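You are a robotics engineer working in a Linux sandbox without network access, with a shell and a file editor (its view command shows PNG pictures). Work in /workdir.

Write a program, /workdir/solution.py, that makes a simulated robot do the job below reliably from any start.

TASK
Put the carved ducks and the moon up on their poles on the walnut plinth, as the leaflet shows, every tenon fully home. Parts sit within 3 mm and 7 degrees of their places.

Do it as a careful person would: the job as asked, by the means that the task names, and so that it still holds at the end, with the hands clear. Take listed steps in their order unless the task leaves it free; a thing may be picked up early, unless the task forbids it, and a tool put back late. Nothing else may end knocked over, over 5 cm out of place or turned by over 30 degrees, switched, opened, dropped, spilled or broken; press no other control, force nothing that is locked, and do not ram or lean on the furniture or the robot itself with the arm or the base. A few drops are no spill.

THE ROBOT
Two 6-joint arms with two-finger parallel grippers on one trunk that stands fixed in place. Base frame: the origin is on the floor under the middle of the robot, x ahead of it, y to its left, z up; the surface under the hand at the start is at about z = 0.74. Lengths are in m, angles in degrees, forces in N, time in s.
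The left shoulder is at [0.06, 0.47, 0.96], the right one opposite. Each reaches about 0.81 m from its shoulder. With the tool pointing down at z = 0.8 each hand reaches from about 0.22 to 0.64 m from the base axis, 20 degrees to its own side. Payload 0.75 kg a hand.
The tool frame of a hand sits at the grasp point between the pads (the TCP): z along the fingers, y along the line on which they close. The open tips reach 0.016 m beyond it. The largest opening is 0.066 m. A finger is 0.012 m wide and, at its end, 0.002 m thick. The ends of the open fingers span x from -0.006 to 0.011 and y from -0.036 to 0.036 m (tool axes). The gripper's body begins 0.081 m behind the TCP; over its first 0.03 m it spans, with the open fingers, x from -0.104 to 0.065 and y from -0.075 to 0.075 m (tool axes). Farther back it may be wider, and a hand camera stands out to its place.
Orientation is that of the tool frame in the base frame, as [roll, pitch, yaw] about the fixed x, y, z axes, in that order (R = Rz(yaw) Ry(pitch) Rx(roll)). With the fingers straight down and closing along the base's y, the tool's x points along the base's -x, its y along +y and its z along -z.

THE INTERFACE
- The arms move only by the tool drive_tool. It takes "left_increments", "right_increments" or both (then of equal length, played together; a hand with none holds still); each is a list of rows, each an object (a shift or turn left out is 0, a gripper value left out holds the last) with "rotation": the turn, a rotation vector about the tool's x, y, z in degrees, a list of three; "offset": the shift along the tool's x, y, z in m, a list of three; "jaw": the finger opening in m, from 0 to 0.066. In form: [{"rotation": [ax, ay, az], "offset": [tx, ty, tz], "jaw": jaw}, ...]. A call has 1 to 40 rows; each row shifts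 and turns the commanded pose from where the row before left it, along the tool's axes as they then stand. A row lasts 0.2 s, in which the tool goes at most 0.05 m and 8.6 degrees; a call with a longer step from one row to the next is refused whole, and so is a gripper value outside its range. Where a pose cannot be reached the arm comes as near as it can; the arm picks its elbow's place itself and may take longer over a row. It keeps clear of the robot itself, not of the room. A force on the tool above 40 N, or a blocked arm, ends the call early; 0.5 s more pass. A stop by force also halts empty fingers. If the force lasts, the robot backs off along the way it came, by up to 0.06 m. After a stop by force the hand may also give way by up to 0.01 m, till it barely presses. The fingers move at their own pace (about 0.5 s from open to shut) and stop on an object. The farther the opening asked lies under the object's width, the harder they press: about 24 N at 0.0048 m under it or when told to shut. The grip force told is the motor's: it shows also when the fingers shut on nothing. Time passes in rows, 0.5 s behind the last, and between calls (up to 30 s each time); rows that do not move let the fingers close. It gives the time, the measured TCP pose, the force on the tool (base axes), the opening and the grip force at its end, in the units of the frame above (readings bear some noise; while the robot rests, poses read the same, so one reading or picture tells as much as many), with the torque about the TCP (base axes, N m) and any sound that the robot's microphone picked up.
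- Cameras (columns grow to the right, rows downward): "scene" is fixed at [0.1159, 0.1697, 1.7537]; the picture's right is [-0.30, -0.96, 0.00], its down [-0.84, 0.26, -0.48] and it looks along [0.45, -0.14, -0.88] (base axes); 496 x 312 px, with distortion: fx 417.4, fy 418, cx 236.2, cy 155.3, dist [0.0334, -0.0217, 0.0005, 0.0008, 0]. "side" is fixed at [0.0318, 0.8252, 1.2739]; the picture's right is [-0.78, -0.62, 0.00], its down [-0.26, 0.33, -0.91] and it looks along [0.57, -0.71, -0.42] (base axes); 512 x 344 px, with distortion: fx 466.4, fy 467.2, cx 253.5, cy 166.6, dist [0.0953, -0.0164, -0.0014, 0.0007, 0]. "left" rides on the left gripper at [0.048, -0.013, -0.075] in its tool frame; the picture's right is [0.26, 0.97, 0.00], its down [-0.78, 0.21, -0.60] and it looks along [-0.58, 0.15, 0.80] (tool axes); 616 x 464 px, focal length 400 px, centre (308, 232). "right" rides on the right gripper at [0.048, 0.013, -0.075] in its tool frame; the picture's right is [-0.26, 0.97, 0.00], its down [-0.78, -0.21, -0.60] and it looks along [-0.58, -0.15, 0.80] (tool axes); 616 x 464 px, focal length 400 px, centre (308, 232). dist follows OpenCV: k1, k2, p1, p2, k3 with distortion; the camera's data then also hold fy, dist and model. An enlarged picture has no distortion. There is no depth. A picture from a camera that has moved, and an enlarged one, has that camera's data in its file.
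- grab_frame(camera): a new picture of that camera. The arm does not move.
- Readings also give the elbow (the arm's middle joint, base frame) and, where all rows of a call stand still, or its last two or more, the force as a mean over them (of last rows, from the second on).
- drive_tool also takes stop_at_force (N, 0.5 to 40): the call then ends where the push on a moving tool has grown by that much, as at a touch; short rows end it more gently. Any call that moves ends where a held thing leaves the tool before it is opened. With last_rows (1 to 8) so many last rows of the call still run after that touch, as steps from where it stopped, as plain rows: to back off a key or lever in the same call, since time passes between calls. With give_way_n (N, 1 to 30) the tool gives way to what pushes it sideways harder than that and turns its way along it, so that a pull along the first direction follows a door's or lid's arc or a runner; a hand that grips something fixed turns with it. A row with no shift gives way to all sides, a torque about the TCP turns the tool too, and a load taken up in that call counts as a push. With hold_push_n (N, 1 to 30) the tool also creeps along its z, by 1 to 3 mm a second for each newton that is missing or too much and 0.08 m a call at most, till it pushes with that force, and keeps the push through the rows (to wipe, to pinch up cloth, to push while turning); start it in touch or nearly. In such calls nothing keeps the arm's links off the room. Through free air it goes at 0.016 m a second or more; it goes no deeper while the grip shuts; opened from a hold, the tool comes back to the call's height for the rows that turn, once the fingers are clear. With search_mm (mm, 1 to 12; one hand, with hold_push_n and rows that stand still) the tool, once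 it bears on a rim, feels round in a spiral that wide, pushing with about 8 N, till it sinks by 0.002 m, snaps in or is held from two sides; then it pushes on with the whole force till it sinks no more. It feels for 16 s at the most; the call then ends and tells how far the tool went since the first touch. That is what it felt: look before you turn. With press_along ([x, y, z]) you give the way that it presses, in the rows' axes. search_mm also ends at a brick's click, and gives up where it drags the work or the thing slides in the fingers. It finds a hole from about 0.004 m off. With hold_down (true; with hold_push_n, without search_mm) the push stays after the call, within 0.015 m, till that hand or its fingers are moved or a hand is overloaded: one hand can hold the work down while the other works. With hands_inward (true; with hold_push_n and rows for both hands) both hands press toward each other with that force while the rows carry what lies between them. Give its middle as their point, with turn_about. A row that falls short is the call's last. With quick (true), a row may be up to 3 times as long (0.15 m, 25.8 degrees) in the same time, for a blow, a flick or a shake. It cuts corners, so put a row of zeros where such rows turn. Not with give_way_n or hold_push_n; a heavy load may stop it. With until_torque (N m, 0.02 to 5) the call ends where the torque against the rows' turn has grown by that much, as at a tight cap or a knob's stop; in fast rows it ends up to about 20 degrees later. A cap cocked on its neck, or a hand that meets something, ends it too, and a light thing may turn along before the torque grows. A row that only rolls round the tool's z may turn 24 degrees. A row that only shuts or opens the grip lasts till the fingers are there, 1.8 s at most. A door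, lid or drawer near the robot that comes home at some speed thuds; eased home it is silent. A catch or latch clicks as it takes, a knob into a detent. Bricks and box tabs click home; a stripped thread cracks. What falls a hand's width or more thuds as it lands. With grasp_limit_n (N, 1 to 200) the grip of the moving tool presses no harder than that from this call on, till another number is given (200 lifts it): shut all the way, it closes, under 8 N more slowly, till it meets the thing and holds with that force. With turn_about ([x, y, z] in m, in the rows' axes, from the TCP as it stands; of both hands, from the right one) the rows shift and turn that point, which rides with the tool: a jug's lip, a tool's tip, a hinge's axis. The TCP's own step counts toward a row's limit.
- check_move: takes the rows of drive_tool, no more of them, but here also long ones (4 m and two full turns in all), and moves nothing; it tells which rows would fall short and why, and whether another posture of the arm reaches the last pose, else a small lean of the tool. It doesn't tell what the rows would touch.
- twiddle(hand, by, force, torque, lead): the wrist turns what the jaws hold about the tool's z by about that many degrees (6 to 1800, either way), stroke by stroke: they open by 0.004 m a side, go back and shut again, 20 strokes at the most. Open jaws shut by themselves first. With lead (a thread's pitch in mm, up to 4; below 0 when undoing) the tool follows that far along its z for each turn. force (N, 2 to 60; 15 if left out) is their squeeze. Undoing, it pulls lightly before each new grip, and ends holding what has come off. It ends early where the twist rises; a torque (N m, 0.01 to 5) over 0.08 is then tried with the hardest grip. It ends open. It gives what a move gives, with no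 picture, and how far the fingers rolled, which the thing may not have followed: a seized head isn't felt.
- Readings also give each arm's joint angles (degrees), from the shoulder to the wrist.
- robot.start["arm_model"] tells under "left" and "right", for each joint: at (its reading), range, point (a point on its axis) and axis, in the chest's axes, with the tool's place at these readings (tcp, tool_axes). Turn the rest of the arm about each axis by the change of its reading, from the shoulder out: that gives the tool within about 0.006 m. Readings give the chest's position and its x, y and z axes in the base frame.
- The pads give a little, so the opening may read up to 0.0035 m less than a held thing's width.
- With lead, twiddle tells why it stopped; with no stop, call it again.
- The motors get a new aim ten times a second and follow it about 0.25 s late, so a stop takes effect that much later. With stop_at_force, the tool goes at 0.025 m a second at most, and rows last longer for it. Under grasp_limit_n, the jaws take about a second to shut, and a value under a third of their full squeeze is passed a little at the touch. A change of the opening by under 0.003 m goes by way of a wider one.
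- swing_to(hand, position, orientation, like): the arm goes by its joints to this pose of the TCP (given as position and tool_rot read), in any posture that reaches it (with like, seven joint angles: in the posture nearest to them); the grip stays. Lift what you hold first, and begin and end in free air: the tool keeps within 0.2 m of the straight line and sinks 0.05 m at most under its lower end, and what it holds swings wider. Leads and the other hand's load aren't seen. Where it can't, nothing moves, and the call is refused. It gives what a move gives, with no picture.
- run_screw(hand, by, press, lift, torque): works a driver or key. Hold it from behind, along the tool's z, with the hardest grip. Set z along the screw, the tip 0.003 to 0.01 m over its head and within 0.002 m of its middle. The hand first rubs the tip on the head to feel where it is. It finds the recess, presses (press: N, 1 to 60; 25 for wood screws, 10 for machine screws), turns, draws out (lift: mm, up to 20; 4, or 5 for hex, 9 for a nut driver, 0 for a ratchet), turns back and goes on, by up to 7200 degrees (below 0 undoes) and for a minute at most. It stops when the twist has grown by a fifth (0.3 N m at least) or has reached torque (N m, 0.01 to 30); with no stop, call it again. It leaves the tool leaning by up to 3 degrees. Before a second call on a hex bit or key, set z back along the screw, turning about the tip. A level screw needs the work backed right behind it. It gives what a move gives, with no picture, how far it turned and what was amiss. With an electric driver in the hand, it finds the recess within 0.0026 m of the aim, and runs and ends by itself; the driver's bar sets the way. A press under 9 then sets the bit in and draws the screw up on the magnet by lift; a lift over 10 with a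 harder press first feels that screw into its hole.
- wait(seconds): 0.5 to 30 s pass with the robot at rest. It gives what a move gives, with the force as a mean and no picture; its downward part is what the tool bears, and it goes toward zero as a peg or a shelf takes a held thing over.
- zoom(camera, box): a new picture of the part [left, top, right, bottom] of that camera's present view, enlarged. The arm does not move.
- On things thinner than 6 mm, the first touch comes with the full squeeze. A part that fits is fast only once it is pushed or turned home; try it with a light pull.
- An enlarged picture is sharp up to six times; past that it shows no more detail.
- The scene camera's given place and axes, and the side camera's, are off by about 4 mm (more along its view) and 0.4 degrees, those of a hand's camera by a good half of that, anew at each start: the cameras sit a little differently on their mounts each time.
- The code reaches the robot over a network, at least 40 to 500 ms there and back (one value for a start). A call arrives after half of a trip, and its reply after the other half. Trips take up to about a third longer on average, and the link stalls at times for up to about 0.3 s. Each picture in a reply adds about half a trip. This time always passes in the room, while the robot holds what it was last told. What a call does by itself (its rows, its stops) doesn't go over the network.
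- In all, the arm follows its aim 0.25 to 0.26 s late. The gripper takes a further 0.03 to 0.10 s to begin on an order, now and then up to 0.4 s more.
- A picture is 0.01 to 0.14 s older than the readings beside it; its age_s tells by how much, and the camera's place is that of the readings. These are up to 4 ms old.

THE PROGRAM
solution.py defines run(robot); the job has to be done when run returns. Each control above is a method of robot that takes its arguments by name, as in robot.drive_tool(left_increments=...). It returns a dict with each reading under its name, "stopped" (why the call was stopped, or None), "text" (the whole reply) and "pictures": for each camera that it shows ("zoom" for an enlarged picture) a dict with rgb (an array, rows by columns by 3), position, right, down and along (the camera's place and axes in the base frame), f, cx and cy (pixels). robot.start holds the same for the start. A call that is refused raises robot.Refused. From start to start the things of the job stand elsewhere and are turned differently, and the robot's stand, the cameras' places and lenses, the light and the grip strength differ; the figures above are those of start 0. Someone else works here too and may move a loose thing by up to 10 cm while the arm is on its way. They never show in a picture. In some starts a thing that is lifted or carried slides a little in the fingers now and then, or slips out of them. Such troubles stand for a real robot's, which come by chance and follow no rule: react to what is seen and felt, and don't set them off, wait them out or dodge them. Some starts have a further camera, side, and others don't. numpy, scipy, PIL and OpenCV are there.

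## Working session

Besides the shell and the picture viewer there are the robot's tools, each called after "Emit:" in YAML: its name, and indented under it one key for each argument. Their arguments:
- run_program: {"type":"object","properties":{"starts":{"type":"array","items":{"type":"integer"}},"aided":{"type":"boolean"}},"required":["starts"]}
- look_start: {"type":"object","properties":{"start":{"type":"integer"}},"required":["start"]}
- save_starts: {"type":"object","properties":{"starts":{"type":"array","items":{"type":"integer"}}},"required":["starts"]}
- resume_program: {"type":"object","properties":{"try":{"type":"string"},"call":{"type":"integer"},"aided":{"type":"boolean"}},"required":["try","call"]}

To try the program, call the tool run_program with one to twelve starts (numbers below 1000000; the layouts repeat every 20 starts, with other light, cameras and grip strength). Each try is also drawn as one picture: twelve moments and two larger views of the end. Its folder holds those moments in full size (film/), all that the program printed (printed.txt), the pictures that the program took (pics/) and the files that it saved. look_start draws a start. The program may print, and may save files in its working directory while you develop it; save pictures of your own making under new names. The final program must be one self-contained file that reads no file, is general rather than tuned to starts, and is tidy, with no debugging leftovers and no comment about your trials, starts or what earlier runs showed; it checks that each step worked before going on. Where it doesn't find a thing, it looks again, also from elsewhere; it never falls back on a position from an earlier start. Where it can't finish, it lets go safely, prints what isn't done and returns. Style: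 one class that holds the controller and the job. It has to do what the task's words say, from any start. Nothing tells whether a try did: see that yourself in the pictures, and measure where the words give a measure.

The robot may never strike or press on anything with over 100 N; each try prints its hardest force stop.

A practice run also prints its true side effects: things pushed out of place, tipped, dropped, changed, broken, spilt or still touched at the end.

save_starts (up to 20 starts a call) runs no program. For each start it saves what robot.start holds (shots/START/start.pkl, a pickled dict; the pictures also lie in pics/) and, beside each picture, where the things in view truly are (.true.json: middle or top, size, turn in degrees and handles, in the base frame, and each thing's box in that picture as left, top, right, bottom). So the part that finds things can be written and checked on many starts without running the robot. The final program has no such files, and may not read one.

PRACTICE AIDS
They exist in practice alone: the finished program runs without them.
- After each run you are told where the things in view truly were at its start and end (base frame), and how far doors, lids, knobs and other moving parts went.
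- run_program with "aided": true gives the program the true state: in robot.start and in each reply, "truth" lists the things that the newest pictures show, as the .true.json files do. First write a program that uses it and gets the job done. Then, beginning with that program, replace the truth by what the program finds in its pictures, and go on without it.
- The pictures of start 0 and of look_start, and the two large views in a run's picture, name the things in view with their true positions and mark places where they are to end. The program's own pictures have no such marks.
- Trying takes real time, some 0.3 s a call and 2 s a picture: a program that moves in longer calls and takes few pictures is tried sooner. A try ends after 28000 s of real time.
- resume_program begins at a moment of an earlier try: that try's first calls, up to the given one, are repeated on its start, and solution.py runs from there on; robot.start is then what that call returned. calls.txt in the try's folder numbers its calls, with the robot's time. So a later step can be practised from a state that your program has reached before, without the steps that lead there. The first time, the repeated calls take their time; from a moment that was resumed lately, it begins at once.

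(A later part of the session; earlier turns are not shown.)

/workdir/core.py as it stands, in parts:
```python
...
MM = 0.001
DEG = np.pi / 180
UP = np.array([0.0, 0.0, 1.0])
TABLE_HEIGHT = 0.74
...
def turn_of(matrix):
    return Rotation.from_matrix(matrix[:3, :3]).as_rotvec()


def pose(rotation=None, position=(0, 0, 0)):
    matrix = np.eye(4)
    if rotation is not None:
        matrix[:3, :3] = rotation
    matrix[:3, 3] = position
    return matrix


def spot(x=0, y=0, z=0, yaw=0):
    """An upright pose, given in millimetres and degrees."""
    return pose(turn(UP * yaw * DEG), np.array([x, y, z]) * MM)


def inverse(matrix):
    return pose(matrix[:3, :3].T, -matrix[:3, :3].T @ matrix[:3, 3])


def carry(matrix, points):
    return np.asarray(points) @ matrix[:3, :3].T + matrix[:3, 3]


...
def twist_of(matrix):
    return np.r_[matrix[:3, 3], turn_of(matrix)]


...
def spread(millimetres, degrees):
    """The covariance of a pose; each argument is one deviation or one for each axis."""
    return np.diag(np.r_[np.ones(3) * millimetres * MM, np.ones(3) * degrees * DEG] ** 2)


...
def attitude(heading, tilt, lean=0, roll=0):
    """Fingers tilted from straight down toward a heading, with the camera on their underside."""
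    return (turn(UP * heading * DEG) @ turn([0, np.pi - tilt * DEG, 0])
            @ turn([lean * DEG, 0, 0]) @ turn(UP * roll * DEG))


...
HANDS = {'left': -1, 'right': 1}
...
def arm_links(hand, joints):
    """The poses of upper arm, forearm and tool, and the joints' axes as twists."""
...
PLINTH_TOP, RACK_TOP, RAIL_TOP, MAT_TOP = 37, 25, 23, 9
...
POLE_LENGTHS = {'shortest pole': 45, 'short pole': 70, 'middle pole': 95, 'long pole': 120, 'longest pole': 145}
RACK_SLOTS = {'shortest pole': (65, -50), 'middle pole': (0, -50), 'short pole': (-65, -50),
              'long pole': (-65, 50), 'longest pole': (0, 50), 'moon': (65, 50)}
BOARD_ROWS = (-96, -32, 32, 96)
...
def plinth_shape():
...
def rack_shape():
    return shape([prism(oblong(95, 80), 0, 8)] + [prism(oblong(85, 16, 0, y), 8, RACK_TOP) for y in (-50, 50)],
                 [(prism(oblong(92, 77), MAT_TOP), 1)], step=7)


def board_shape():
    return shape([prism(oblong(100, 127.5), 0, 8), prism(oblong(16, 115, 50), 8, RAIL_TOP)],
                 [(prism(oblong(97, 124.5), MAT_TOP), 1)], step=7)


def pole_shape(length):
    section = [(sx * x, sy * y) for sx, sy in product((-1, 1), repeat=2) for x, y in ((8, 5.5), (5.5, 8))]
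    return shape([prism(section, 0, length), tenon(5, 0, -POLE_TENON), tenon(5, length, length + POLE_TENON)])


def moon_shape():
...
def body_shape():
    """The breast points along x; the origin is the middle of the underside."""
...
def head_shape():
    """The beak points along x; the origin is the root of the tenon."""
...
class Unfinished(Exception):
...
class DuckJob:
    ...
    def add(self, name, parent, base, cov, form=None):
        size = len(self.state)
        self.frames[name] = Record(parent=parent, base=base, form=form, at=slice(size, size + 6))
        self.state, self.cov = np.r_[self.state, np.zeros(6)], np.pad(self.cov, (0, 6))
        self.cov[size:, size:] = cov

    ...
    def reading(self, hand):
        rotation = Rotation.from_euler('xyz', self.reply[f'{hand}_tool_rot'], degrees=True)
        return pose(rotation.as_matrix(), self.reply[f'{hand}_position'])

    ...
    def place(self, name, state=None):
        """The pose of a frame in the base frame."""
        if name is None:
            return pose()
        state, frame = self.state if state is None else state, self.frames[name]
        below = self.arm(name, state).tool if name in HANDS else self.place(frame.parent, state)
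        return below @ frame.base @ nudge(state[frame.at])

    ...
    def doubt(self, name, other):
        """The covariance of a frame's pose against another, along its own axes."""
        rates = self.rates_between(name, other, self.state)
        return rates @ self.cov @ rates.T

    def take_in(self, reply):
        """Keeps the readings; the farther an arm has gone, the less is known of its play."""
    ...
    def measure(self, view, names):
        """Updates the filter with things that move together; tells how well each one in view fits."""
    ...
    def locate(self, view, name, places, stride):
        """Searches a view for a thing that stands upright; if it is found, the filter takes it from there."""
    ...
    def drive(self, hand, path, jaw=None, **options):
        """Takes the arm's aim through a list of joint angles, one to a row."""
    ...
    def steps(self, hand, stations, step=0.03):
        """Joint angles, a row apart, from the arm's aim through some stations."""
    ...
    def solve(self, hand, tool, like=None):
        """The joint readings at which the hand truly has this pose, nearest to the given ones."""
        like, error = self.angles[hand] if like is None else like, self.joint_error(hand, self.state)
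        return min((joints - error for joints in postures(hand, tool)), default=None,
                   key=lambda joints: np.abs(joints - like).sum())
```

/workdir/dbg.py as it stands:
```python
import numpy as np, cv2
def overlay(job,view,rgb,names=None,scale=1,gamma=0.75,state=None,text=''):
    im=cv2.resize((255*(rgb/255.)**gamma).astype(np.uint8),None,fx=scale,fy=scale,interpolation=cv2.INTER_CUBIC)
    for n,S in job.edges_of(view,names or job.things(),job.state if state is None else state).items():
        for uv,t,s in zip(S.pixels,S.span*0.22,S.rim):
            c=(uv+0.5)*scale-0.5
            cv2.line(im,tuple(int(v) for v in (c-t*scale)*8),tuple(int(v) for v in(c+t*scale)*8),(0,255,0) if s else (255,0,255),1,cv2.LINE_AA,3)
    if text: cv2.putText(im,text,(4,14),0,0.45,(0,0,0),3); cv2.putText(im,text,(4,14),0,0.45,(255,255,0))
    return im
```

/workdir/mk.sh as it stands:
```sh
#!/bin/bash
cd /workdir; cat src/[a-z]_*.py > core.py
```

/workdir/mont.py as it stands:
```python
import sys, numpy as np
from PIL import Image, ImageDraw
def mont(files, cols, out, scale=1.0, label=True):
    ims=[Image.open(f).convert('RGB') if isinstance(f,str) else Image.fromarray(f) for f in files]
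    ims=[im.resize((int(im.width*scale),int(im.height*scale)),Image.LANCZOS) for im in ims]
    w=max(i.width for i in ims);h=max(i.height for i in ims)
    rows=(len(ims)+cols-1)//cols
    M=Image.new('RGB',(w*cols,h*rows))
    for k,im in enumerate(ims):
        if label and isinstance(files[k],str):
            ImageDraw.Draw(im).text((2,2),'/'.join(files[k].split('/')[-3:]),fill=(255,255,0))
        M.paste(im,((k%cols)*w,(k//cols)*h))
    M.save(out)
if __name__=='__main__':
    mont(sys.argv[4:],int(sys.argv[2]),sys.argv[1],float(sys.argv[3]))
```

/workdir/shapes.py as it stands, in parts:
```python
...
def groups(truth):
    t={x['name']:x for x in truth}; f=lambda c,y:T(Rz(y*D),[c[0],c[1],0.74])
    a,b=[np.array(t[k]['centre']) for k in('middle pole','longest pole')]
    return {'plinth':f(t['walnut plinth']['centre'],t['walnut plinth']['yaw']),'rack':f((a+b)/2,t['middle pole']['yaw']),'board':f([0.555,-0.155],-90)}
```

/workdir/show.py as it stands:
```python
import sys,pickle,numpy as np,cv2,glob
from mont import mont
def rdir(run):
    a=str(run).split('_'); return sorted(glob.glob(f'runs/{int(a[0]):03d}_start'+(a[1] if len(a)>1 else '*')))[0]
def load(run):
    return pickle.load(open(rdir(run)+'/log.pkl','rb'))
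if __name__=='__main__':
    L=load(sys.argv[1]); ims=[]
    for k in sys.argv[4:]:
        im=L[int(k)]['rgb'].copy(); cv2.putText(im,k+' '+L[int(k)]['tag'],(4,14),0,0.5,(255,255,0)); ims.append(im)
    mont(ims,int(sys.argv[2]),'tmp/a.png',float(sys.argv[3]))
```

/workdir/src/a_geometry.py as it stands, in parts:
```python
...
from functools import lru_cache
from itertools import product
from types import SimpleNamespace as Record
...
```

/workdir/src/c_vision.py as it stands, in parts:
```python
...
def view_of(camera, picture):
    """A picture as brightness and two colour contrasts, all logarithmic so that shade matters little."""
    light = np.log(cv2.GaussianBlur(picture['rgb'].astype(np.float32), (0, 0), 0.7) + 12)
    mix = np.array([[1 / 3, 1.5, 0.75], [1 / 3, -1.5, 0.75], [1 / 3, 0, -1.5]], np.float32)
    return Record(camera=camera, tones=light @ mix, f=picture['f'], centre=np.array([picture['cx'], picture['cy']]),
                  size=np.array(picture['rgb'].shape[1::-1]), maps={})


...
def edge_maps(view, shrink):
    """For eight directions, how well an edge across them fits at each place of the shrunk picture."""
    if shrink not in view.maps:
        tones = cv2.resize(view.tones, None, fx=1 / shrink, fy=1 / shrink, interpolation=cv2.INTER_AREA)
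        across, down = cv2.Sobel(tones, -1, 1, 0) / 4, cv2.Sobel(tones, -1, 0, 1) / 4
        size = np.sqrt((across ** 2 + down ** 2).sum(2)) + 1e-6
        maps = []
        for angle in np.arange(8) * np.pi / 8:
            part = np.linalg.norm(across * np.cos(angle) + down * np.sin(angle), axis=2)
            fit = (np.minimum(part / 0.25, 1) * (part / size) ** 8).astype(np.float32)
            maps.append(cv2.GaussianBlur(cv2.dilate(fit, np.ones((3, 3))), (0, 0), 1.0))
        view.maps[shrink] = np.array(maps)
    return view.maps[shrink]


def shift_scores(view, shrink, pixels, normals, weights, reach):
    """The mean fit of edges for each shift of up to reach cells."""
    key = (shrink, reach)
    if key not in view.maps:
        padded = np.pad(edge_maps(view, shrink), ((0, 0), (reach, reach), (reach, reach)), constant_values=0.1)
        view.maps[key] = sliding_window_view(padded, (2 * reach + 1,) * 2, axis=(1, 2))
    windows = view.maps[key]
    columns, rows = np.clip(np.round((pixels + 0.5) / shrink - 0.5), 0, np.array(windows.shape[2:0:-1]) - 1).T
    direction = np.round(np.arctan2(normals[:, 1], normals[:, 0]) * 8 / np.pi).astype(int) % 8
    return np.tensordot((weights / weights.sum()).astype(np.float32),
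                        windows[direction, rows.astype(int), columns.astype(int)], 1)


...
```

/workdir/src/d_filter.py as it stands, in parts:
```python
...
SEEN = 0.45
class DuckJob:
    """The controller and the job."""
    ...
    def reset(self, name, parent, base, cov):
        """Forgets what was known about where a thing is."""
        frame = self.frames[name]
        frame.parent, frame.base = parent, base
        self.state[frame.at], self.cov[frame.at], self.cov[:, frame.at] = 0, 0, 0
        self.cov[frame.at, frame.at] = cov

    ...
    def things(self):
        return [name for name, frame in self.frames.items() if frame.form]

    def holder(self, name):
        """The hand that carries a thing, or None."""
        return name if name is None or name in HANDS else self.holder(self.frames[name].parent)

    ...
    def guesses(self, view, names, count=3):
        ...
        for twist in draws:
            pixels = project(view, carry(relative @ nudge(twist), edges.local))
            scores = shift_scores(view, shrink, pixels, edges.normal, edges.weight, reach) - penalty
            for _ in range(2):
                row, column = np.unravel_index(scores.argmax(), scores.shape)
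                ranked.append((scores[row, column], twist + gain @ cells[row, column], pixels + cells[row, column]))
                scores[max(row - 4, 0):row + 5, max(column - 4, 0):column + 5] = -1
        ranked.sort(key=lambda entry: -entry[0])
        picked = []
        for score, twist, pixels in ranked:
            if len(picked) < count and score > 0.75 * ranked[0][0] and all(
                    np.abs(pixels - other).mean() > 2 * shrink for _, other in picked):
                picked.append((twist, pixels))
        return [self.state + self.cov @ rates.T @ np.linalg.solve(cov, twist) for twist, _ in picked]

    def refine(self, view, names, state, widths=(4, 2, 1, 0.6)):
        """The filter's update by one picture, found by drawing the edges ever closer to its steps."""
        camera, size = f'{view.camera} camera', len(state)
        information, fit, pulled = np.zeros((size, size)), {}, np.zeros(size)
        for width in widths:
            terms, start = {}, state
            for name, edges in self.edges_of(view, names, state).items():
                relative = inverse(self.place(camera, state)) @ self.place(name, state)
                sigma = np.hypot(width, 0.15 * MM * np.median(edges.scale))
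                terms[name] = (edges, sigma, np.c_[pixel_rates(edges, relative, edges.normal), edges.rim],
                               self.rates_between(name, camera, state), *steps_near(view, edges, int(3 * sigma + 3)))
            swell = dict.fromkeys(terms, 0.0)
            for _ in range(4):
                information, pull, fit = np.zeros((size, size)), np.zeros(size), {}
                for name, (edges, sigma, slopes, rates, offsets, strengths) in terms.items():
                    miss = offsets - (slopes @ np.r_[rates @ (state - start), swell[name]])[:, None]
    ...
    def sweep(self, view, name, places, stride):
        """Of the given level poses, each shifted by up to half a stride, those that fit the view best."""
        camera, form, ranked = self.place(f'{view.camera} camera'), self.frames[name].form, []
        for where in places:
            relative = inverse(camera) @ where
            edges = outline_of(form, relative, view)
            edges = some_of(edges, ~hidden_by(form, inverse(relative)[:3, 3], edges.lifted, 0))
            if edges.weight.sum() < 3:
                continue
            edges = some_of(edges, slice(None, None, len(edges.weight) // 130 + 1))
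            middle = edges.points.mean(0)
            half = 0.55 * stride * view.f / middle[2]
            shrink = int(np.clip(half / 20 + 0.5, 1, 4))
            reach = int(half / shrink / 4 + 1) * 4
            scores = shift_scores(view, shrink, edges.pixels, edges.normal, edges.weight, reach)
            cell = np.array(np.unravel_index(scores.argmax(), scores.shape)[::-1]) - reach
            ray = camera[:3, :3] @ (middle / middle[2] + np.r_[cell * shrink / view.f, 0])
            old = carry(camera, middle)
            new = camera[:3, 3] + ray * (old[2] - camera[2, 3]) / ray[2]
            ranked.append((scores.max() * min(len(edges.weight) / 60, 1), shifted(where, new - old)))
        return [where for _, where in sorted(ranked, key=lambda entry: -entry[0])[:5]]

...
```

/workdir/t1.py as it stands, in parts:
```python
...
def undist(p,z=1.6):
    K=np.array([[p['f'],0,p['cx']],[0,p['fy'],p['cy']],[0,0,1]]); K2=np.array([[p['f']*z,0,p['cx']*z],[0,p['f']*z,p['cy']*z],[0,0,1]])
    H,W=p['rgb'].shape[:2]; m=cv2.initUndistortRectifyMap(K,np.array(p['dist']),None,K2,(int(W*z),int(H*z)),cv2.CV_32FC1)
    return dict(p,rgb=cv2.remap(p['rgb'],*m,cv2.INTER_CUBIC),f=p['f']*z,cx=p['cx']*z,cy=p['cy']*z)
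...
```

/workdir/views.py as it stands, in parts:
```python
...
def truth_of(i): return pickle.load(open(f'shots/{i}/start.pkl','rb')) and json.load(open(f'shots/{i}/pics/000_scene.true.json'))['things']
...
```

Emit:
run_program:
  starts: [0]

```text
start 0: the program ran to its end; ended at 166 s after 59 calls; force stops 0; side effects: none; picture: runs/008_start0/film.png
truly, at the start (base frame, m): walnut plinth middle [0.546, 0.125, 0.758], turned -85.0 degrees; shortest pole middle [0.51, 0.345, 0.787], turned -90.0 degrees; cherry duck body middle [0.587, -0.11, 0.767], turned -90.0 degrees; cherry duck head middle [0.523, -0.216, 0.781], turned -90.0 degrees; short pole middle [0.51, 0.475, 0.8], turned -90.0 degrees; black duck body middle [0.459, -0.11, 0.767], turned -90.0 degrees; black duck head middle [0.651, -0.216, 0.781], turned -90.0 degrees; middle pole middle [0.51, 0.41, 0.812], turned -90.0 degrees; pale duck body middle [0.523, -0.11, 0.767], turned -90.0 degrees; pale duck head middle [0.459, -0.216, 0.781], turned -90.0 degrees; long pole middle [0.61, 0.475, 0.825], turned -90.0 degrees; walnut duck body middle [0.651, -0.11, 0.767], turned -90.0 degrees; walnut duck head middle [0.587, -0.216, 0.781], turned -90.0 degrees; longest pole middle [0.61, 0.41, 0.837], turned -90.0 degrees; gilded moon middle [0.61, 0.345, 0.789], turned -90.0 degrees; duck board middle [0.555, -0.155, 0.751], turned -90.0 degrees
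truly, at the end (base frame, m): walnut plinth middle [0.546, 0.125, 0.758], turned -85.0 degrees; shortest pole middle [0.51, 0.345, 0.787], turned -90.0 degrees; cherry duck body middle [0.587, -0.11, 0.767], turned -90.0 degrees; cherry duck head middle [0.523, -0.216, 0.781], turned -90.0 degrees; short pole middle [0.51, 0.475, 0.8], turned -90.0 degrees; black duck body middle [0.459, -0.11, 0.767], turned -90.0 degrees; black duck head middle [0.651, -0.216, 0.781], turned -90.0 degrees; middle pole middle [0.51, 0.41, 0.812], turned -90.0 degrees; pale duck body middle [0.523, -0.11, 0.767], turned -90.0 degrees; pale duck head middle [0.459, -0.216, 0.781], turned -90.0 degrees; long pole middle [0.61, 0.475, 0.825], turned -90.0 degrees; walnut duck body middle [0.651, -0.11, 0.767], turned -90.0 degrees; walnut duck head middle [0.587, -0.216, 0.781], turned -90.0 degrees; longest pole middle [0.61, 0.41, 0.837], turned -90.0 degrees; gilded moon middle [0.61, 0.345, 0.789], turned -90.0 degrees; duck board middle [0.555, -0.155, 0.751], turned -90.0 degrees
7 -0.84 -0.05  0.13] [-2.87 -2.79 -7.12] [2.1, -2.8, -1.9]
dither [-0.12 -0.25 -0.44 -0.55 -0.07 -0.09] [-2.78  0.5  -6.51] [-3.1, 4.0, -1.2]
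dither [ 0.15 -0.34  0.06 -0.46  0.18 -0.15] [ 0.38  0.49 -3.91] [3.8, -2.4, -0.1]
wait [ 0.1  -0.28 -0.03 -0.45 -0.18 -0.26]
creep [ 0.01  0.03 -0.06 -0.    0.07 -0.01]
creep [ 0.03 -0.   -0.    0.33  0.02 -0.25]
creep [ 0.23  0.    0.06  0.27  0.2  -0.17]
creep [ 0.26  0.02  0.06  0.4   0.4  -0.02]
creep [ 0.42  0.    0.12  0.88  0.39 -0.1 ]
creep [ 0.5   0.    0.34  0.93  0.39 -0.09]
creep [ 0.59 -0.01  0.45  0.82  0.44  0.4 ]
creep [0.66 0.06 0.52 0.87 0.53 0.5 ]
creep [0.84 0.34 0.56 1.11 1.09 0.42]
creep [0.91 0.32 0.76 0.96 0.9  0.69]
q [  28.08   49.9    45.61 -131.84  -65.12  104.53]
first [-0.06  0.16 -0.34 -0.69  0.21  0.2 ]
up [ 0.   -0.28 -1.39 -0.56 -1.12  1.36]
uni [ 0.14  0.34 -0.31 -0.3  -0.08 -0.05] [0.34 1.06 2.53] [-4.8, 3.0, 0.8]
uni [-0.12  0.    0.53  0.09  0.38 -0.73] [-0.89 -1.28  3.  ] [-2.6, 1.4, 0.8]
uni [-0.11  0.02  0.45 -0.18  0.42 -0.37] [-1.35 -1.62  3.25] [-3.6, 1.5, 1.1]
uni [ 0.28 -0.   -0.23 -0.24 -0.25 -0.11] [ 2.09  2.2  -0.77] [5.1, -2.9, 2.1]
uni [-0.18  0.34 -0.17 -0.16 -0.12  0.03] [-1.51 -1.72  3.07] [0.6, -1.0, 2.7]
rev [ 0.19 -1.4   0.11 -0.31  0.21 -0.15] [  0.15   1.38 -14.38] [2.3, -1.3, -3.7]
rev [-0.23 -1.3  -0.43 -0.53  0.21  0.05] [ -4.28  -2.18 -16.06] [-1.8, 1.7, -4.2]
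rev [ 0.   -1.39 -0.88 -0.63 -0.23  0.31] [ -2.41   0.02 -19.45] [0.6, 0.5, -4.5]
rev [ 0.07 -1.29 -0.65 -0.66 -0.28  0.47] [ -1.03   0.36 -16.85] [4.2, -1.8, -3.8]
rev [ 0.2  -1.   -0.78 -0.52 -0.38  0.1 ] [  0.03   1.79 -14.74] [15.3, -7.6, 0.2]
dither [ 0.15 -0.61 -0.36 -0.36 -0.22  0.23] [ 0.51  1.06 -8.16] [10.7, -4.8, -0.3]
dither [-0.12 -0.54  0.16 -0.07  0.   -0.36] [-0.75 -1.25 -4.87] [9.3, -5.0, 1.0]
dither [-0.03 -0.91 -0.09 -0.29  0.11 -0.1 ] [ -1.36  -0.47 -10.14] [-3.7, 2.2, -2.4]
dither [ 0.01 -1.26  0.11 -0.24  0.15 -0.03] [ -0.68  -0.21 -12.93] [1.4, 0.8, -2.4]
dither [-0.15 -0.29 -0.22 -0.29  0.33 -0.07] [-3.14 -1.37 -4.24] [-9.4, 4.5, -1.2]
wait [-0.16 -0.35 -0.1  -0.23  0.16 -0.07]
creep [ 0.01  0.02 -0.04  0.19  0.37 -0.  ]
creep [-0.01 -0.03  0.17  0.3   0.75  0.01]
creep [-0.01  0.02  0.3   0.34  0.94  0.01]
creep [0.02 0.01 0.28 0.65 0.74 0.03]
creep [ 0.15 -0.    0.59  0.54  0.88  0.42]
creep [0.25 0.03 0.54 0.55 0.88 0.42]
creep [0.32 0.12 0.68 0.73 0.94 0.5 ]
creep [0.32 0.23 0.62 0.87 0.92 0.47]
creep [0.5  0.31 0.6  0.89 1.19 0.52]
creep [0.63 0.53 0.58 0.87 1.19 0.8 ]
```

```bash
cd /workdir; cat $(ls -d runs/* | tail -1)/printed.txt
```

```text
['stopped', 'text', '1.00 times; it has an f, cx and cy of its own', 'pictures'] (464, 616, 3) 400.3 308.0
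['stopped', 'text', 'taken', 'pictures']
q [ 45.32  30.62  83.56 -63.74  40.51  87.14]
first [-0.25  0.36  0.48 -1.05 -0.08  0.45]
up [ 0.   -0.78 -0.72  1.55  0.68 -2.05]
uni [-0.13  0.46  0.19 -0.6  -0.09 -0.09] [-1.02 -1.4   4.92] [-0.9, 0.8, 1.3]
uni [-0.21  0.34  0.47 -0.47 -0.01  0.12] [-0.55 -3.27  5.86] [0.0, -1.2, 2.4]
uni [-0.1   0.26  0.45 -0.56 -0.2  -0.05] [-0.06 -1.58  4.73] [-0.7, -0.3, 1.7]
uni [-0.11  0.45  0.41 -0.82  0.    0.41] [-0.53 -2.24  5.86] [1.0, -1.1, 3.1]
uni [-0.16  0.37  0.16 -0.52 -0.17  0.27] [-1.17 -1.38  3.92] [1.4, -2.3, 1.7]
rev [-0.11 -0.94 -0.61 -0.65  0.29 -0.05] [ -3.54   0.17 -14.95] [-0.3, 1.1, -3.6]
rev [-0.3  -1.03 -0.58 -0.54  0.07 -0.07] [ -4.44  -0.86 -15.57] [0.0, 0.0, -4.7]
rev [-0.16 -1.02 -0.66 -0.41  0.3  -0.1 ] [ -3.72  -0.27 -15.66] [-0.3, -0.2, -4.5]
rev [-0.01 -1.01 -0.49 -0.84  0.36  0.44] [ -2.88   0.21 -15.21] [-0.4, 0.0, -5.2]
rev [ 0.06 -1.08 -0.43 -0.71  0.22  0.35] [ -2.11   1.28 -15.37] [0.2, 0.6, -4.9]
dither [-0.15 -0.19 -0.45 -0.33  0.13  0.05] [-2.71 -0.4  -5.65] [-0.7, 0.7, -0.5]
dither [-0.06 -0.37 -0.2  -0.78 -0.3   0.24] [-2.12  1.05 -6.66] [0.0, 0.6, -1.0]
dither [-0.31 -0.59  0.07 -0.84 -0.05  0.13] [-2.87 -2.79 -7.12] [2.1, -2.8, -1.9]
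dither [-0.12 -0.25 -0.44 -0.55 -0.07 -0.09] [-2.78  0.5  -6.51] [-3.1, 4.0, -1.2]
dither [ 0.15 -0.34  0.06 -0.46  0.18 -0.15] [ 0.38  0.49 -3.91] [3.8, -2.4, -0.1]
wait [ 0.1  -0.28 -0.03 -0.45 -0.18 -0.26]
creep [ 0.01  0.03 -0.06 -0.    0.07 -0.01]
creep [ 0.03 -0.   -0.    0.33  0.02 -0.25]
creep [ 0.23  0.    0.06  0.27  0.2  -0.17]
creep [ 0.26  0.02  0.06  0.4   0.4  -0.02]
creep [ 0.42  0.    0.12  0.88  0.39 -0.1 ]
creep [ 0.5   0.    0.34  0.93  0.39 -0.09]
creep [ 0.59 -0.01  0.45  0.82  0.44  0.4 ]
creep [0.66 0.06 0.52 0.87 0.53 0.5 ]
creep [0.84 0.34 0.56 1.11 1.09 0.42]
creep [0.91 0.32 0.76 0.96 0.9  0.69]
q [  28.08   49.9    45.61 -131.84  -65.12  104.53]
first [-0.06  0.16 -0.34 -0.69  0.21  0.2 ]
up [ 0.   -0.28 -1.39 -0.56 -1.12  1.36]
uni [ 0.14  0.34 -0.31 -0.3  -0.08 -0.05] [0.34 1.06 2.53] [-4.8, 3.0, 0.8]
uni [-0.12  0.    0.53  0.09  0.38 -0.73] [-0.89 -1.28  3.  ] [-2.6, 1.4, 0.8]
uni [-0.11  0.02  0.45 -0.18  0.42 -0.37] [-1.35 -1.62  3.25] [-3.6, 1.5, 1.1]
uni [ 0.28 -0.   -0.23 -0.24 -0.25 -0.11] [ 2.09  2.2  -0.77] [5.1, -2.9, 2.1]
uni [-0.18  0.34 -0.17 -0.16 -0.12  0.03] [-1.51 -1.72  3.07] [0.6, -1.0, 2.7]
rev [ 0.19 -1.4   0.11 -0.31  0.21 -0.15] [  0.15   1.38 -14.38] [2.3, -1.3, -3.7]
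rev [-0.23 -1.3  -0.43 -0.53  0.21  0.05] [ -4.28  -2.18 -16.06] [-1.8, 1.7, -4.2]
rev [ 0.   -1.39 -0.88 -0.63 -0.23  0.31] [ -2.41   0.02 -19.45] [0.6, 0.5, -4.5]
rev [ 0.07 -1.29 -0.65 -0.66 -0.28  0.47] [ -1.03   0.36 -16.85] [4.2, -1.8, -3.8]
rev [ 0.2  -1.   -0.78 -0.52 -0.38  0.1 ] [  0.03   1.79 -14.74] [15.3, -7.6, 0.2]
dither [ 0.15 -0.61 -0.36 -0.36 -0.22  0.23] [ 0.51  1.06 -8.16] [10.7, -4.8, -0.3]
dither [-0.12 -0.54  0.16 -0.07  0.   -0.36] [-0.75 -1.25 -4.87] [9.3, -5.0, 1.0]
dither [-0.03 -0.91 -0.09 -0.29  0.11 -0.1 ] [ -1.36  -0.47 -10.14] [-3.7, 2.2, -2.4]
dither [ 0.01 -1.26  0.11 -0.24  0.15 -0.03] [ -0.68  -0.21 -12.93] [1.4, 0.8, -2.4]
dither [-0.15 -0.29 -0.22 -0.29  0.33 -0.07] [-3.14 -1.37 -4.24] [-9.4, 4.5, -1.2]
wait [-0.16 -0.35 -0.1  -0.23  0.16 -0.07]
creep [ 0.01  0.02 -0.04  0.19  0.37 -0.  ]
creep [-0.01 -0.03  0.17  0.3   0.75  0.01]
creep [-0.01  0.02  0.3   0.34  0.94  0.01]
creep [0.02 0.01 0.28 0.65 0.74 0.03]
creep [ 0.15 -0.    0.59  0.54  0.88  0.42]
creep [0.25 0.03 0.54 0.55 0.88 0.42]
creep [0.32 0.12 0.68 0.73 0.94 0.5 ]
creep [0.32 0.23 0.62 0.87 0.92 0.47]
creep [0.5  0.31 0.6  0.89 1.19 0.52]
creep [0.63 0.53 0.58 0.87 1.19 0.8 ]
```

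```bash
cd /workdir; cat >> src/e_motion.py <<'E'
E
cat > src/f_job.py <<'E'
    # ------------------------------------------------------------ the survey

    def survey(self):
        """Finds plinth, rack and board, and with them the parts."""
        for hand in HANDS:
            self.measure(self.picture(hand), [hand])
            self.drive(hand, self.steps(hand, [self.solve(hand, pose(attitude(0, 20), [0.27, -0.4 * HANDS[hand], 1.05]))]))
        view = self.picture('scene', [0.55, 0.12, TABLE_HEIGHT], 0.42)
        places = [spot(x, y, TABLE_HEIGHT / MM, yaw)
                  for x, y, yaw in product((400, 550, 700), range(-450, 601, 150), range(-120, -59, 6))]
        for name, form in (('plinth', plinth_shape()), ('board', board_shape()), ('rack', rack_shape())):
            self.add(name, 'table', spot(z=-500), spread(0, 0), form)
            if not self.locate(view, name, places, 0.15):
                raise Unfinished(f'the {name} was not found')
        for name, slot in RACK_SLOTS.items():
            form = pole_shape(POLE_LENGTHS[name]) if name in POLE_LENGTHS else moon_shape()
            self.add(name, 'rack', spot(*slot, RACK_TOP), spread([0.4, 0.4, 0.1], [0.4, 0.4, 1]), form)
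        for wood, row in zip(('black', 'pale', 'cherry', 'walnut'), BOARD_ROWS):
            self.add(f'{wood} body', 'board', spot(-44.8, row, MAT_TOP), spread([1, 1, 0.1], [0.3, 0.3, 1.5]), body_shape())
        for wood, row in zip(('pale', 'cherry', 'walnut', 'black'), BOARD_ROWS):
            self.add(f'{wood} head', 'board', spot(50, row, RAIL_TOP), spread([0.4, 0.4, 0.1], [0.6, 0.6, 1.5]), head_shape())
        for camera in self.lenses:
            for name in ('plinth', 'board', 'rack') if camera not in HANDS else ():
                self.study(self.picture(camera, self.place(name)[:3, 3] + UP * 0.03, 0.15))

E
./mk.sh
cat > lab.py <<'E'
"development harness: logs pictures, overlays and filter snapshots"
import sys,os,pickle,time,copy
from core import *
import core
from dbg import overlay
np.set_printoptions(precision=2,suppress=True,linewidth=200)
U=np.array([1000,1000,1000,1/DEG,1/DEG,1/DEG])
class Tap:
    def __init__(s,robot): s.robot=robot; s.start=robot.start; s.Refused=robot.Refused; s.n=0; s.pic=None; s.truth=robot.start.get('truth'); s.texts=open('replies.txt','w')
    def __getattr__(s,name):
        def f(**kw):
            r=getattr(s.robot,name)(**kw); s.n+=1
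            if name=='zoom': s.pic=r['pictures']['zoom']
            else: s.texts.write(f"#{s.n} {name} {[(k,v) for k,v in kw.items() if 'incr' not in k]}\n{r['text']}\n"); s.texts.flush()
            if r.get('truth'): s.truth=r['truth']
            return r
        return f
class Lab(DuckJob):
    quiet=True
    def __init__(s,robot):
        s.k=0; s.t0=time.time(); s.notes=open('notes.txt','w'); os.makedirs('ov',exist_ok=True); os.makedirs('snap',exist_ok=True)
        super().__init__(Tap(robot))
    def note(s,*a): print(f'[{s.robot.n}]',*a,file=s.notes,flush=True)
    def say(s,*a): s.note(*a); print(f'[{s.robot.n}]',*a)
    def snapshot(s):
        return dict(frames={n:(f.parent,f.base.copy(),f.at) for n,f in s.frames.items()},state=s.state.copy(),cov=s.cov.copy(),reply={k:v for k,v in s.reply.items() if k not in('pictures','arm_model','truth')},angles=dict(s.angles),aim=dict(s.aim))
    def picture(s,*a,**k):
        v=super().picture(*a,**k); v.pic=s.robot.pic; v.k=s.k; s.k+=1; v.n=s.robot.n; return v
    def study(s,view,*a,**k):
        before=s.snapshot(); t=time.time(); r=super().study(view,*a,**k); t=time.time()-t
        s.note(f'pic {view.k} {view.camera} f{view.f:.0f} {t:.1f}s',' '.join(f"{n.replace(' ','_')}:{v:.2f}" for n,v in r.items()))
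        im=overlay(s,view,view.pic['rgb'],text=f'{view.k} [{view.n}] {view.camera}')
        cv2.imwrite(f'ov/{view.k:03d}.jpg',im[...,::-1],[1,92])
        pickle.dump(dict(before=before,after=s.snapshot(),camera=view.camera,pic=dict(view.pic,rgb=cv2.imencode('.png',view.pic['rgb'])[1]),shares=r),open(f'snap/{view.k:03d}.pkl','wb'))
        return r
    def tw(s,a,b): return twist_of(inverse(s.place(b) if isinstance(b,str) else b)@(s.place(a) if isinstance(a,str) else a))*U
    def sd(s,a,b): return np.sqrt(np.abs(np.diag(s.doubt(a,b))))*U
E
cat > ov.py <<'E'
"python3 ov.py RUN[_start] COLS SCALE ids  (id with r suffix = raw picture) -> tmp/a.png"
import sys,cv2,pickle,numpy as np
from show import rdir; from mont import mont
def snap(run,k):
    d=pickle.load(open(f'{rdir(run)}/snap/{int(k):03d}.pkl','rb')); d['pic']['rgb']=cv2.imdecode(d['pic']['rgb'],1); return d
if __name__=='__main__':
    ims=[]
    for k in sys.argv[4:]:
        if k.endswith('r'): ims.append((255*(snap(sys.argv[1],k[:-1])['pic']['rgb']/255.)**.75).astype(np.uint8))
        else: ims.append(cv2.imread(f'{rdir(sys.argv[1])}/ov/{int(k):03d}.jpg')[...,::-1].copy())
    mont(ims,int(sys.argv[2]),'tmp/a.png',float(sys.argv[3]))
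E
cat > solution.py <<'E'
import sys; sys.path.insert(0,'/workdir')
from lab import *
def run(robot):
    j=Lab(robot); h='left'; j.survey()
    for R,p in((attitude(0,20),[0.45,0.35,0.98]),(attitude(-20,30),[0.47,0.2,0.93]),(attitude(0,55),[0.52,0.13,0.88])):
        j.drive(h,j.steps(h,[j.solve(h,pose(R,p))])); j.study(j.picture(h)); j.say(j.state[j.frames['left offsets'].at]/DEG,j.state[j.frames['left play'].at]/DEG)
    C0=j.place(h); R0=j.reading(h); A0=arm_links(h,j.aim[h]).tool
    def show(tag):
        j.cov[j.frames['left play'].at,j.frames['left play'].at]+=np.eye(6)*(.2*DEG)**2
        j.study(j.picture(h)); f=lambda a,b:np.r_[a[:3,3]-b[:3,3],turn_of(a[:3,:3]@b[:3,:3].T)]*U
        j.say(tag,'aim',f(arm_links(h,j.aim[h]).tool,A0)[:3],'read',f(j.reading(h),R0),'seen',f(j.place(h),C0))
    for k in range(3): j.take_in(j.robot.wait(seconds=2)); show('wait')
    for k in range(4): j.drive(h,[j.aim[h]]); show('zero')
    q=j.aim[h]; s=np.array([1,-1,-1,1,1,-1])
    for k in range(4): j.drive(h,[q+s*DEG*a for a in(.7,1.5,1.5,1,.6,.3,.1,0)]); show('uni')
    for k in range(3): j.drive(h,[q+s*DEG*a for a in(.7,1.5,1.5,1.2,1,.8,.6,.5,.4,.3,.25,.2,.15,.1,.05,0)]); show('slow')
E
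```

```text
(no output)
```

Emit:
run_program:
  starts: [0]

```text
start 0: the program crashed; ended at 28 s after 7 calls; force stops 0; side effects: none; picture: runs/009_start0/film.png
truly, at the start (base frame, m): walnut plinth middle [0.546, 0.125, 0.758], turned -85.0 degrees; shortest pole middle [0.51, 0.345, 0.787], turned -90.0 degrees; cherry duck body middle [0.587, -0.11, 0.767], turned -90.0 degrees; cherry duck head middle [0.523, -0.216, 0.781], turned -90.0 degrees; short pole middle [0.51, 0.475, 0.8], turned -90.0 degrees; black duck body middle [0.459, -0.11, 0.767], turned -90.0 degrees; black duck head middle [0.651, -0.216, 0.781], turned -90.0 degrees; middle pole middle [0.51, 0.41, 0.812], turned -90.0 degrees; pale duck body middle [0.523, -0.11, 0.767], turned -90.0 degrees; pale duck head middle [0.459, -0.216, 0.781], turned -90.0 degrees; long pole middle [0.61, 0.475, 0.825], turned -90.0 degrees; walnut duck body middle [0.651, -0.11, 0.767], turned -90.0 degrees; walnut duck head middle [0.587, -0.216, 0.781], turned -90.0 degrees; longest pole middle [0.61, 0.41, 0.837], turned -90.0 degrees; gilded moon middle [0.61, 0.345, 0.789], turned -90.0 degrees; duck board middle [0.555, -0.155, 0.751], turned -90.0 degrees
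truly, at the end (base frame, m): walnut plinth middle [0.546, 0.125, 0.758], turned -85.0 degrees; shortest pole middle [0.51, 0.345, 0.787], turned -90.0 degrees; cherry duck body middle [0.587, -0.11, 0.767], turned -90.0 degrees; cherry duck head middle [0.523, -0.216, 0.781], turned -90.0 degrees; short pole middle [0.51, 0.475, 0.8], turned -90.0 degrees; black duck body middle [0.459, -0.11, 0.767], turned -90.0 degrees; black duck head middle [0.651, -0.216, 0.781], turned -90.0 degrees; middle pole middle [0.51, 0.41, 0.812], turned -90.0 degrees; pale duck body middle [0.523, -0.11, 0.767], turned -90.0 degrees; pale duck head middle [0.459, -0.216, 0.781], turned -90.0 degrees; long pole middle [0.61, 0.475, 0.825], turned -90.0 degrees; walnut duck body middle [0.651, -0.11, 0.767], turned -90.0 degrees; walnut duck head middle [0.587, -0.216, 0.781], turned -90.0 degrees; longest pole middle [0.61, 0.41, 0.837], turned -90.0 degrees; gilded moon middle [0.61, 0.345, 0.789], turned -90.0 degrees; pole board middle [0.56, 0.41, 0.757], turned -90.0 degrees
Traceback (most recent call last):
  File "solution.py", line 4, in run
    j=Lab(robot); h='left'; j.survey()
                            ~~~~~~~~^^
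  File "/workdir/core.py", line 777, in survey
    raise Unfinished(f'the {name} was not found')
core.Unfinished: the rack was not found
```

```bash
cd /workdir; R=$(ls -d runs/* | tail -1); cut -c1-260 $R/notes.txt; python3 ov.py 9 3 1 3 4 5 6 7 8 9 10 11
```

```text
[ WARN:0@0.070] global loadsave.cpp:275 findDecoder imread_('runs/009_start0/ov/003.jpg'): can't open/read file: check file path/integrity
Traceback (most recent call last):
  File "/workdir/ov.py", line 10, in <module>
    else: ims.append(cv2.imread(f'{rdir(sys.argv[1])}/ov/{int(k):03d}.jpg')[...,::-1].copy())
                     ~~~~~~~~~~~~~~~~~~~~~~~~~~~~~~~~~~~~~~~~~~~~~~~~~~~~~~^^^^^^^^^^
TypeError: 'NoneType' object is not subscriptable
```

View /workdir/tmp/a.png

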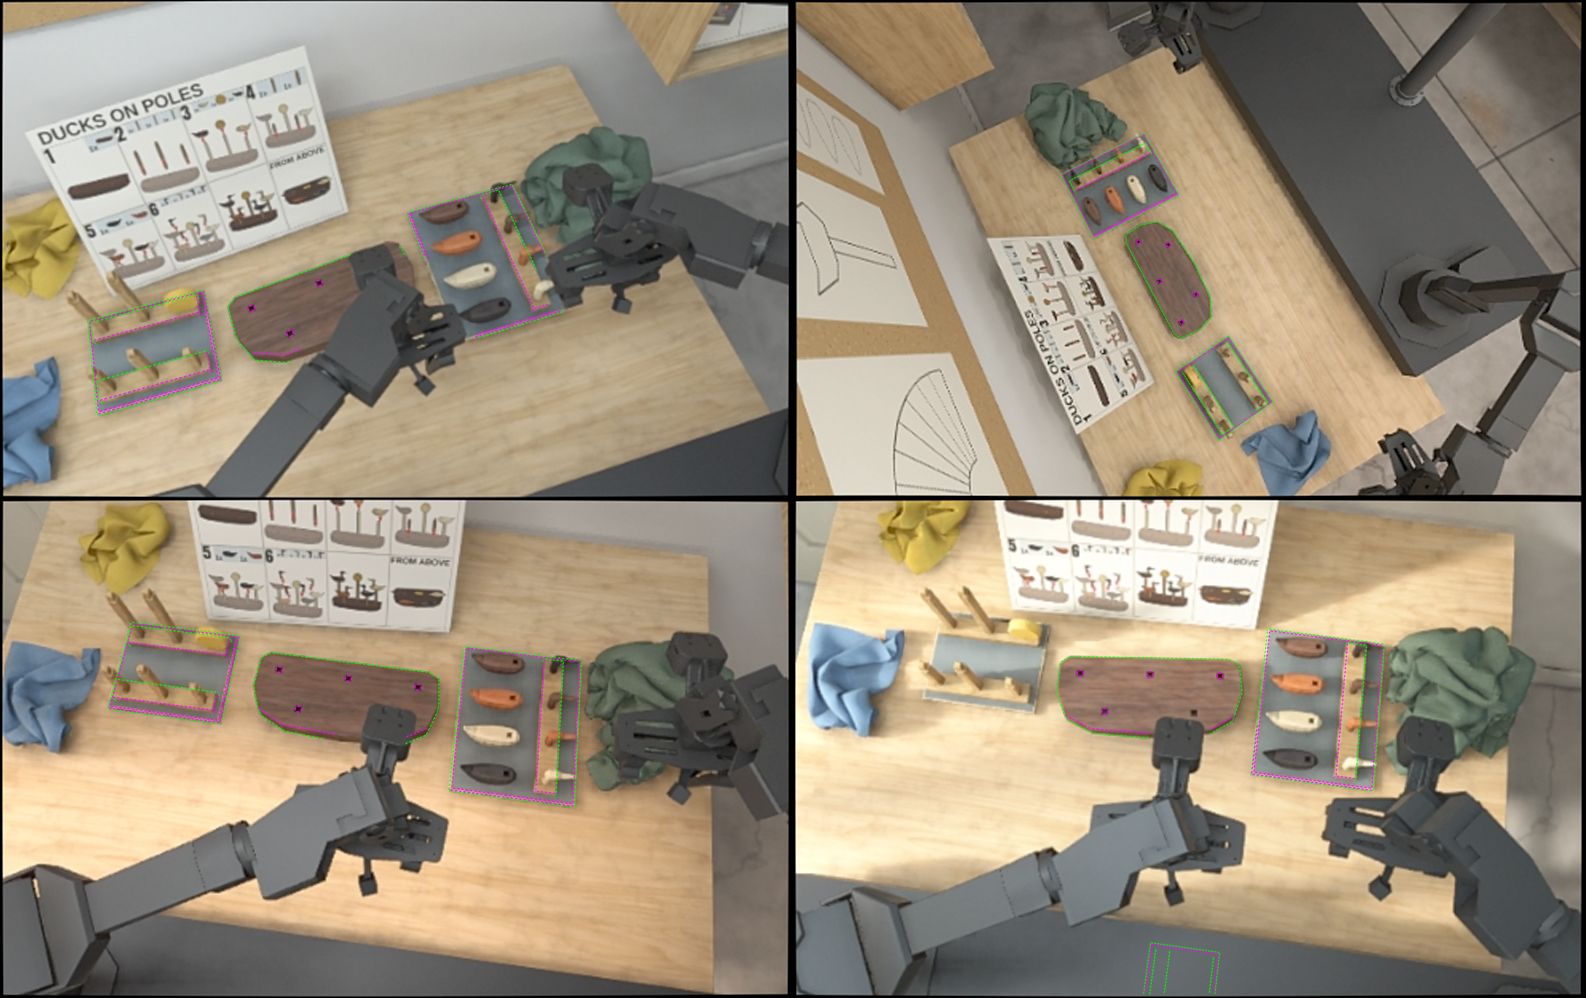

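```bash
cd /workdir; ls runs/009_start0/pics; python3 mont.py tmp/a.png 3 1 runs/009_start0/pics/*zoom*.png; cat runs/009_start0/pics/$(ls runs/009_start0/pics | grep json | tail -1)
```

```text
000_left.json
000_left.png
000_right.json
000_right.png
000_scene.json
000_scene.png
000_side.json
000_side.png
001_zoom.json
001_zoom.png
006_zoom.json
006_zoom.png
010_zoom.json
010_zoom.png
{"position": [0.1159, 0.1697, 1.7537], "right": [-0.2954, -0.9554, 0.0], "down": [-0.8406, 0.2599, -0.4753], "along": [0.4541, -0.1404, -0.8798], "f": 419.2, "cx": 236.6, "cy": 155.1, "age_s": 0.027}
```

View /workdir/tmp/a.png

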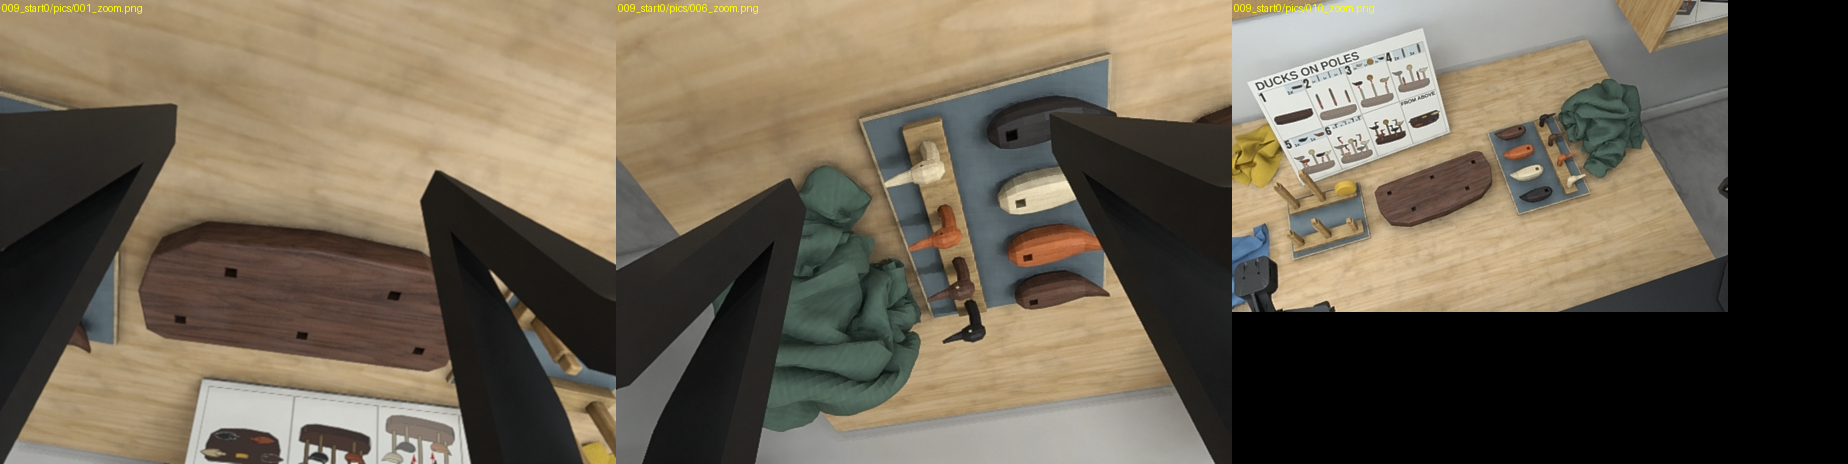

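```bash
cd /workdir; python3 - <<'E'
s=open('src/c_vision.py').read()
s=s.replace("        view.maps[shrink] = np.array(maps)\n","        view.maps[shrink] = np.array(maps) - 0.8 * cv2.GaussianBlur(np.mean(maps, 0), (0, 0), 4)\n")
s=s.replace(", constant_values=0.1)",")")
s=s.replace('"""For eight directions, how well an edge across them fits at each place of the shrunk picture."""','"""For eight directions, how much better than chance an edge fits at each place of the shrunk picture."""')
open('src/c_vision.py','w').write(s)
s=open('src/d_filter.py').read()
a=s.index("        return [where for _, where in sorted(ranked")
s=s[:a]+'''        picked = []
        for _, where in sorted(ranked, key=lambda entry: -entry[0]):
            if all(np.abs(carry(where, form.corners) - carry(other, form.corners)).max() > 0.02 for other in picked):
                picked.append(where)
            if len(picked) == 4:
                break
        return picked

    def locate(self, view, name, places, stride):
        """Searches a view for a thing that stands upright, and has a closer look at each likely place."""
        frame, table = self.frames[name], inverse(self.place('table'))
        before = (frame.parent, frame.base, self.state.copy(), self.cov.copy())
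        size = np.ptp(frame.form.corners, axis=0)
        for where in self.sweep(view, name, places, stride):
            self.reset(name, 'table', table @ where, spread([8, 8, 0.5], [0.1, 0.1, 4]))
            closer = self.picture(view.camera, carry(where, UP * size[2] / 2), size.max() / 2 + 0.02)
            if self.measure(closer, [name]).get(name, 0) > SEEN + 0.1:
                return True
            frame.parent, frame.base, self.state, self.cov = *before[:2], before[2].copy(), before[3].copy()
        return False

'''
open('src/d_filter.py','w').write(s)
s=open('t1.py').read()
s=s[:s.index('ims=[]')]+'''for st in range(20):
    s=pickle.load(open(f'shots/{st}/start.pkl','rb')); j=DuckJob(Record(start=s)); G=shapes.groups(truth_of(st))
    p=undist(s['pictures']['scene'],1); v=view_of('scene',p); out=[]
    for n,f in(('plinth',plinth_shape()),('board',board_shape()),('rack',rack_shape())):
        j.add(n,'table',spot(0,0,-500),spread(0,0),f)
        c=j.sweep(v,n,[spot(x,y,740,a) for x in(400,550,700) for y in range(-450,601,150) for a in range(-120,-59,6)],0.15)
        out.append([int(np.linalg.norm(w[:3,3]-G[n][:3,3])*1000) for w in c])
    print(st,out)
'''
open('t1.py','w').write(s)
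E
./mk.sh; python3 t1.py
```

```text
0 [[13, 244, 238, 9], [12, 816, 60, 830], [359, 10, 274, 574]]
1 [[3, 225, 214, 9], [2, 25, 57, 15], [3, 587, 584, 3]]
2 [[1, 6, 239, 256], [2, 16, 196, 18], [2, 559, 8, 567]]
3 [[7, 6, 47, 12], [6, 15, 537, 68], [10, 570, 571, 392]]
4 [[1, 230, 239, 236], [2, 71, 587, 259], [1, 575, 467, 280]]
5 [[1, 230, 245, 258], [6, 743, 4, 816], [249, 249, 2, 252]]
6 [[3, 10, 202, 16], [6, 14, 534, 70], [588, 415, 0, 585]]
7 [[228, 8, 234, 239], [6, 68, 318, 130], [9, 453, 573, 353]]
8 [[3, 237, 478, 372], [2, 41, 10, 608], [7, 592, 591, 3]]
9 [[5, 9, 38, 28], [6, 826, 834, 795], [8, 138, 561, 222]]
10 [[7, 17, 245, 243], [5, 31, 21, 826], [8, 474, 480, 275]]
11 [[8, 255, 250, 250], [6, 763, 761, 57], [8, 346, 567, 255]]
12 [[2, 230, 224, 9], [6, 814, 726, 805], [6, 151, 149, 15]]
13 [[5, 223, 217, 191], [7, 23, 69, 87], [562, 562, 559, 1]]
14 [[8, 3, 258, 265], [732, 764, 739, 756], [12, 318, 374, 142]]
15 [[4, 207, 232, 6], [809, 4, 816, 823], [4, 579, 240, 12]]
16 [[6, 12, 16, 230], [10, 820, 10, 21], [8, 237, 581, 580]]
17 [[9, 440, 4, 250], [11, 17, 45, 713], [5, 580, 420, 263]]
18 [[10, 8, 14, 303], [828, 836, 821, 729], [9, 56, 58, 15]]
19 [[3, 3, 230, 238], [6, 12, 62, 134], [572, 2, 404, 242]]
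```

```bash
cd /workdir; python3 - <<'E'
s=open('src/d_filter.py').read()
a=s.index("        picked = []\n        for _, where in sorted(ranked"); b=s.index("    def locate(")
s=s[:a]+'''        taken = [carry(self.place(other), self.frames[other].form.centres[0]) for other in self.things()
                 if other != name and self.frames[other].parent == 'table']
        for _, where in sorted(ranked, key=lambda entry: -entry[0]):
            middle = carry(where, form.centres[0])
            if all(np.linalg.norm(middle - other) > 0.4 * form.radii[0] for other in taken):
                taken.append(middle)
                yield where

'''+s[b:]
s=s.replace("for where in self.sweep(view, name, places, stride):","for where in islice(self.sweep(view, name, places, stride), 8):")
s=s.replace("those that fit the view best.","those that fit the view, best first.")
open('src/d_filter.py','w').write(s)
s=open('src/a_geometry.py').read().replace("import product","import islice, product"); open('src/a_geometry.py','w').write(s)
s=open('lab.py').read()
s=s.replace("    def tw(s","""    def measure(s,view,names):
        r=super().measure(view,names)
        if len(names)==1 and not s.holder(names[0]) in HANDS or names[0] in HANDS: s.note('measure',view.k,view.camera,{n:round(float(v),2) for n,v in r.items()})
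        return r
    def tw(s""")
open('lab.py','w').write(s)
E
./mk.sh
```

```text
(no output)
```

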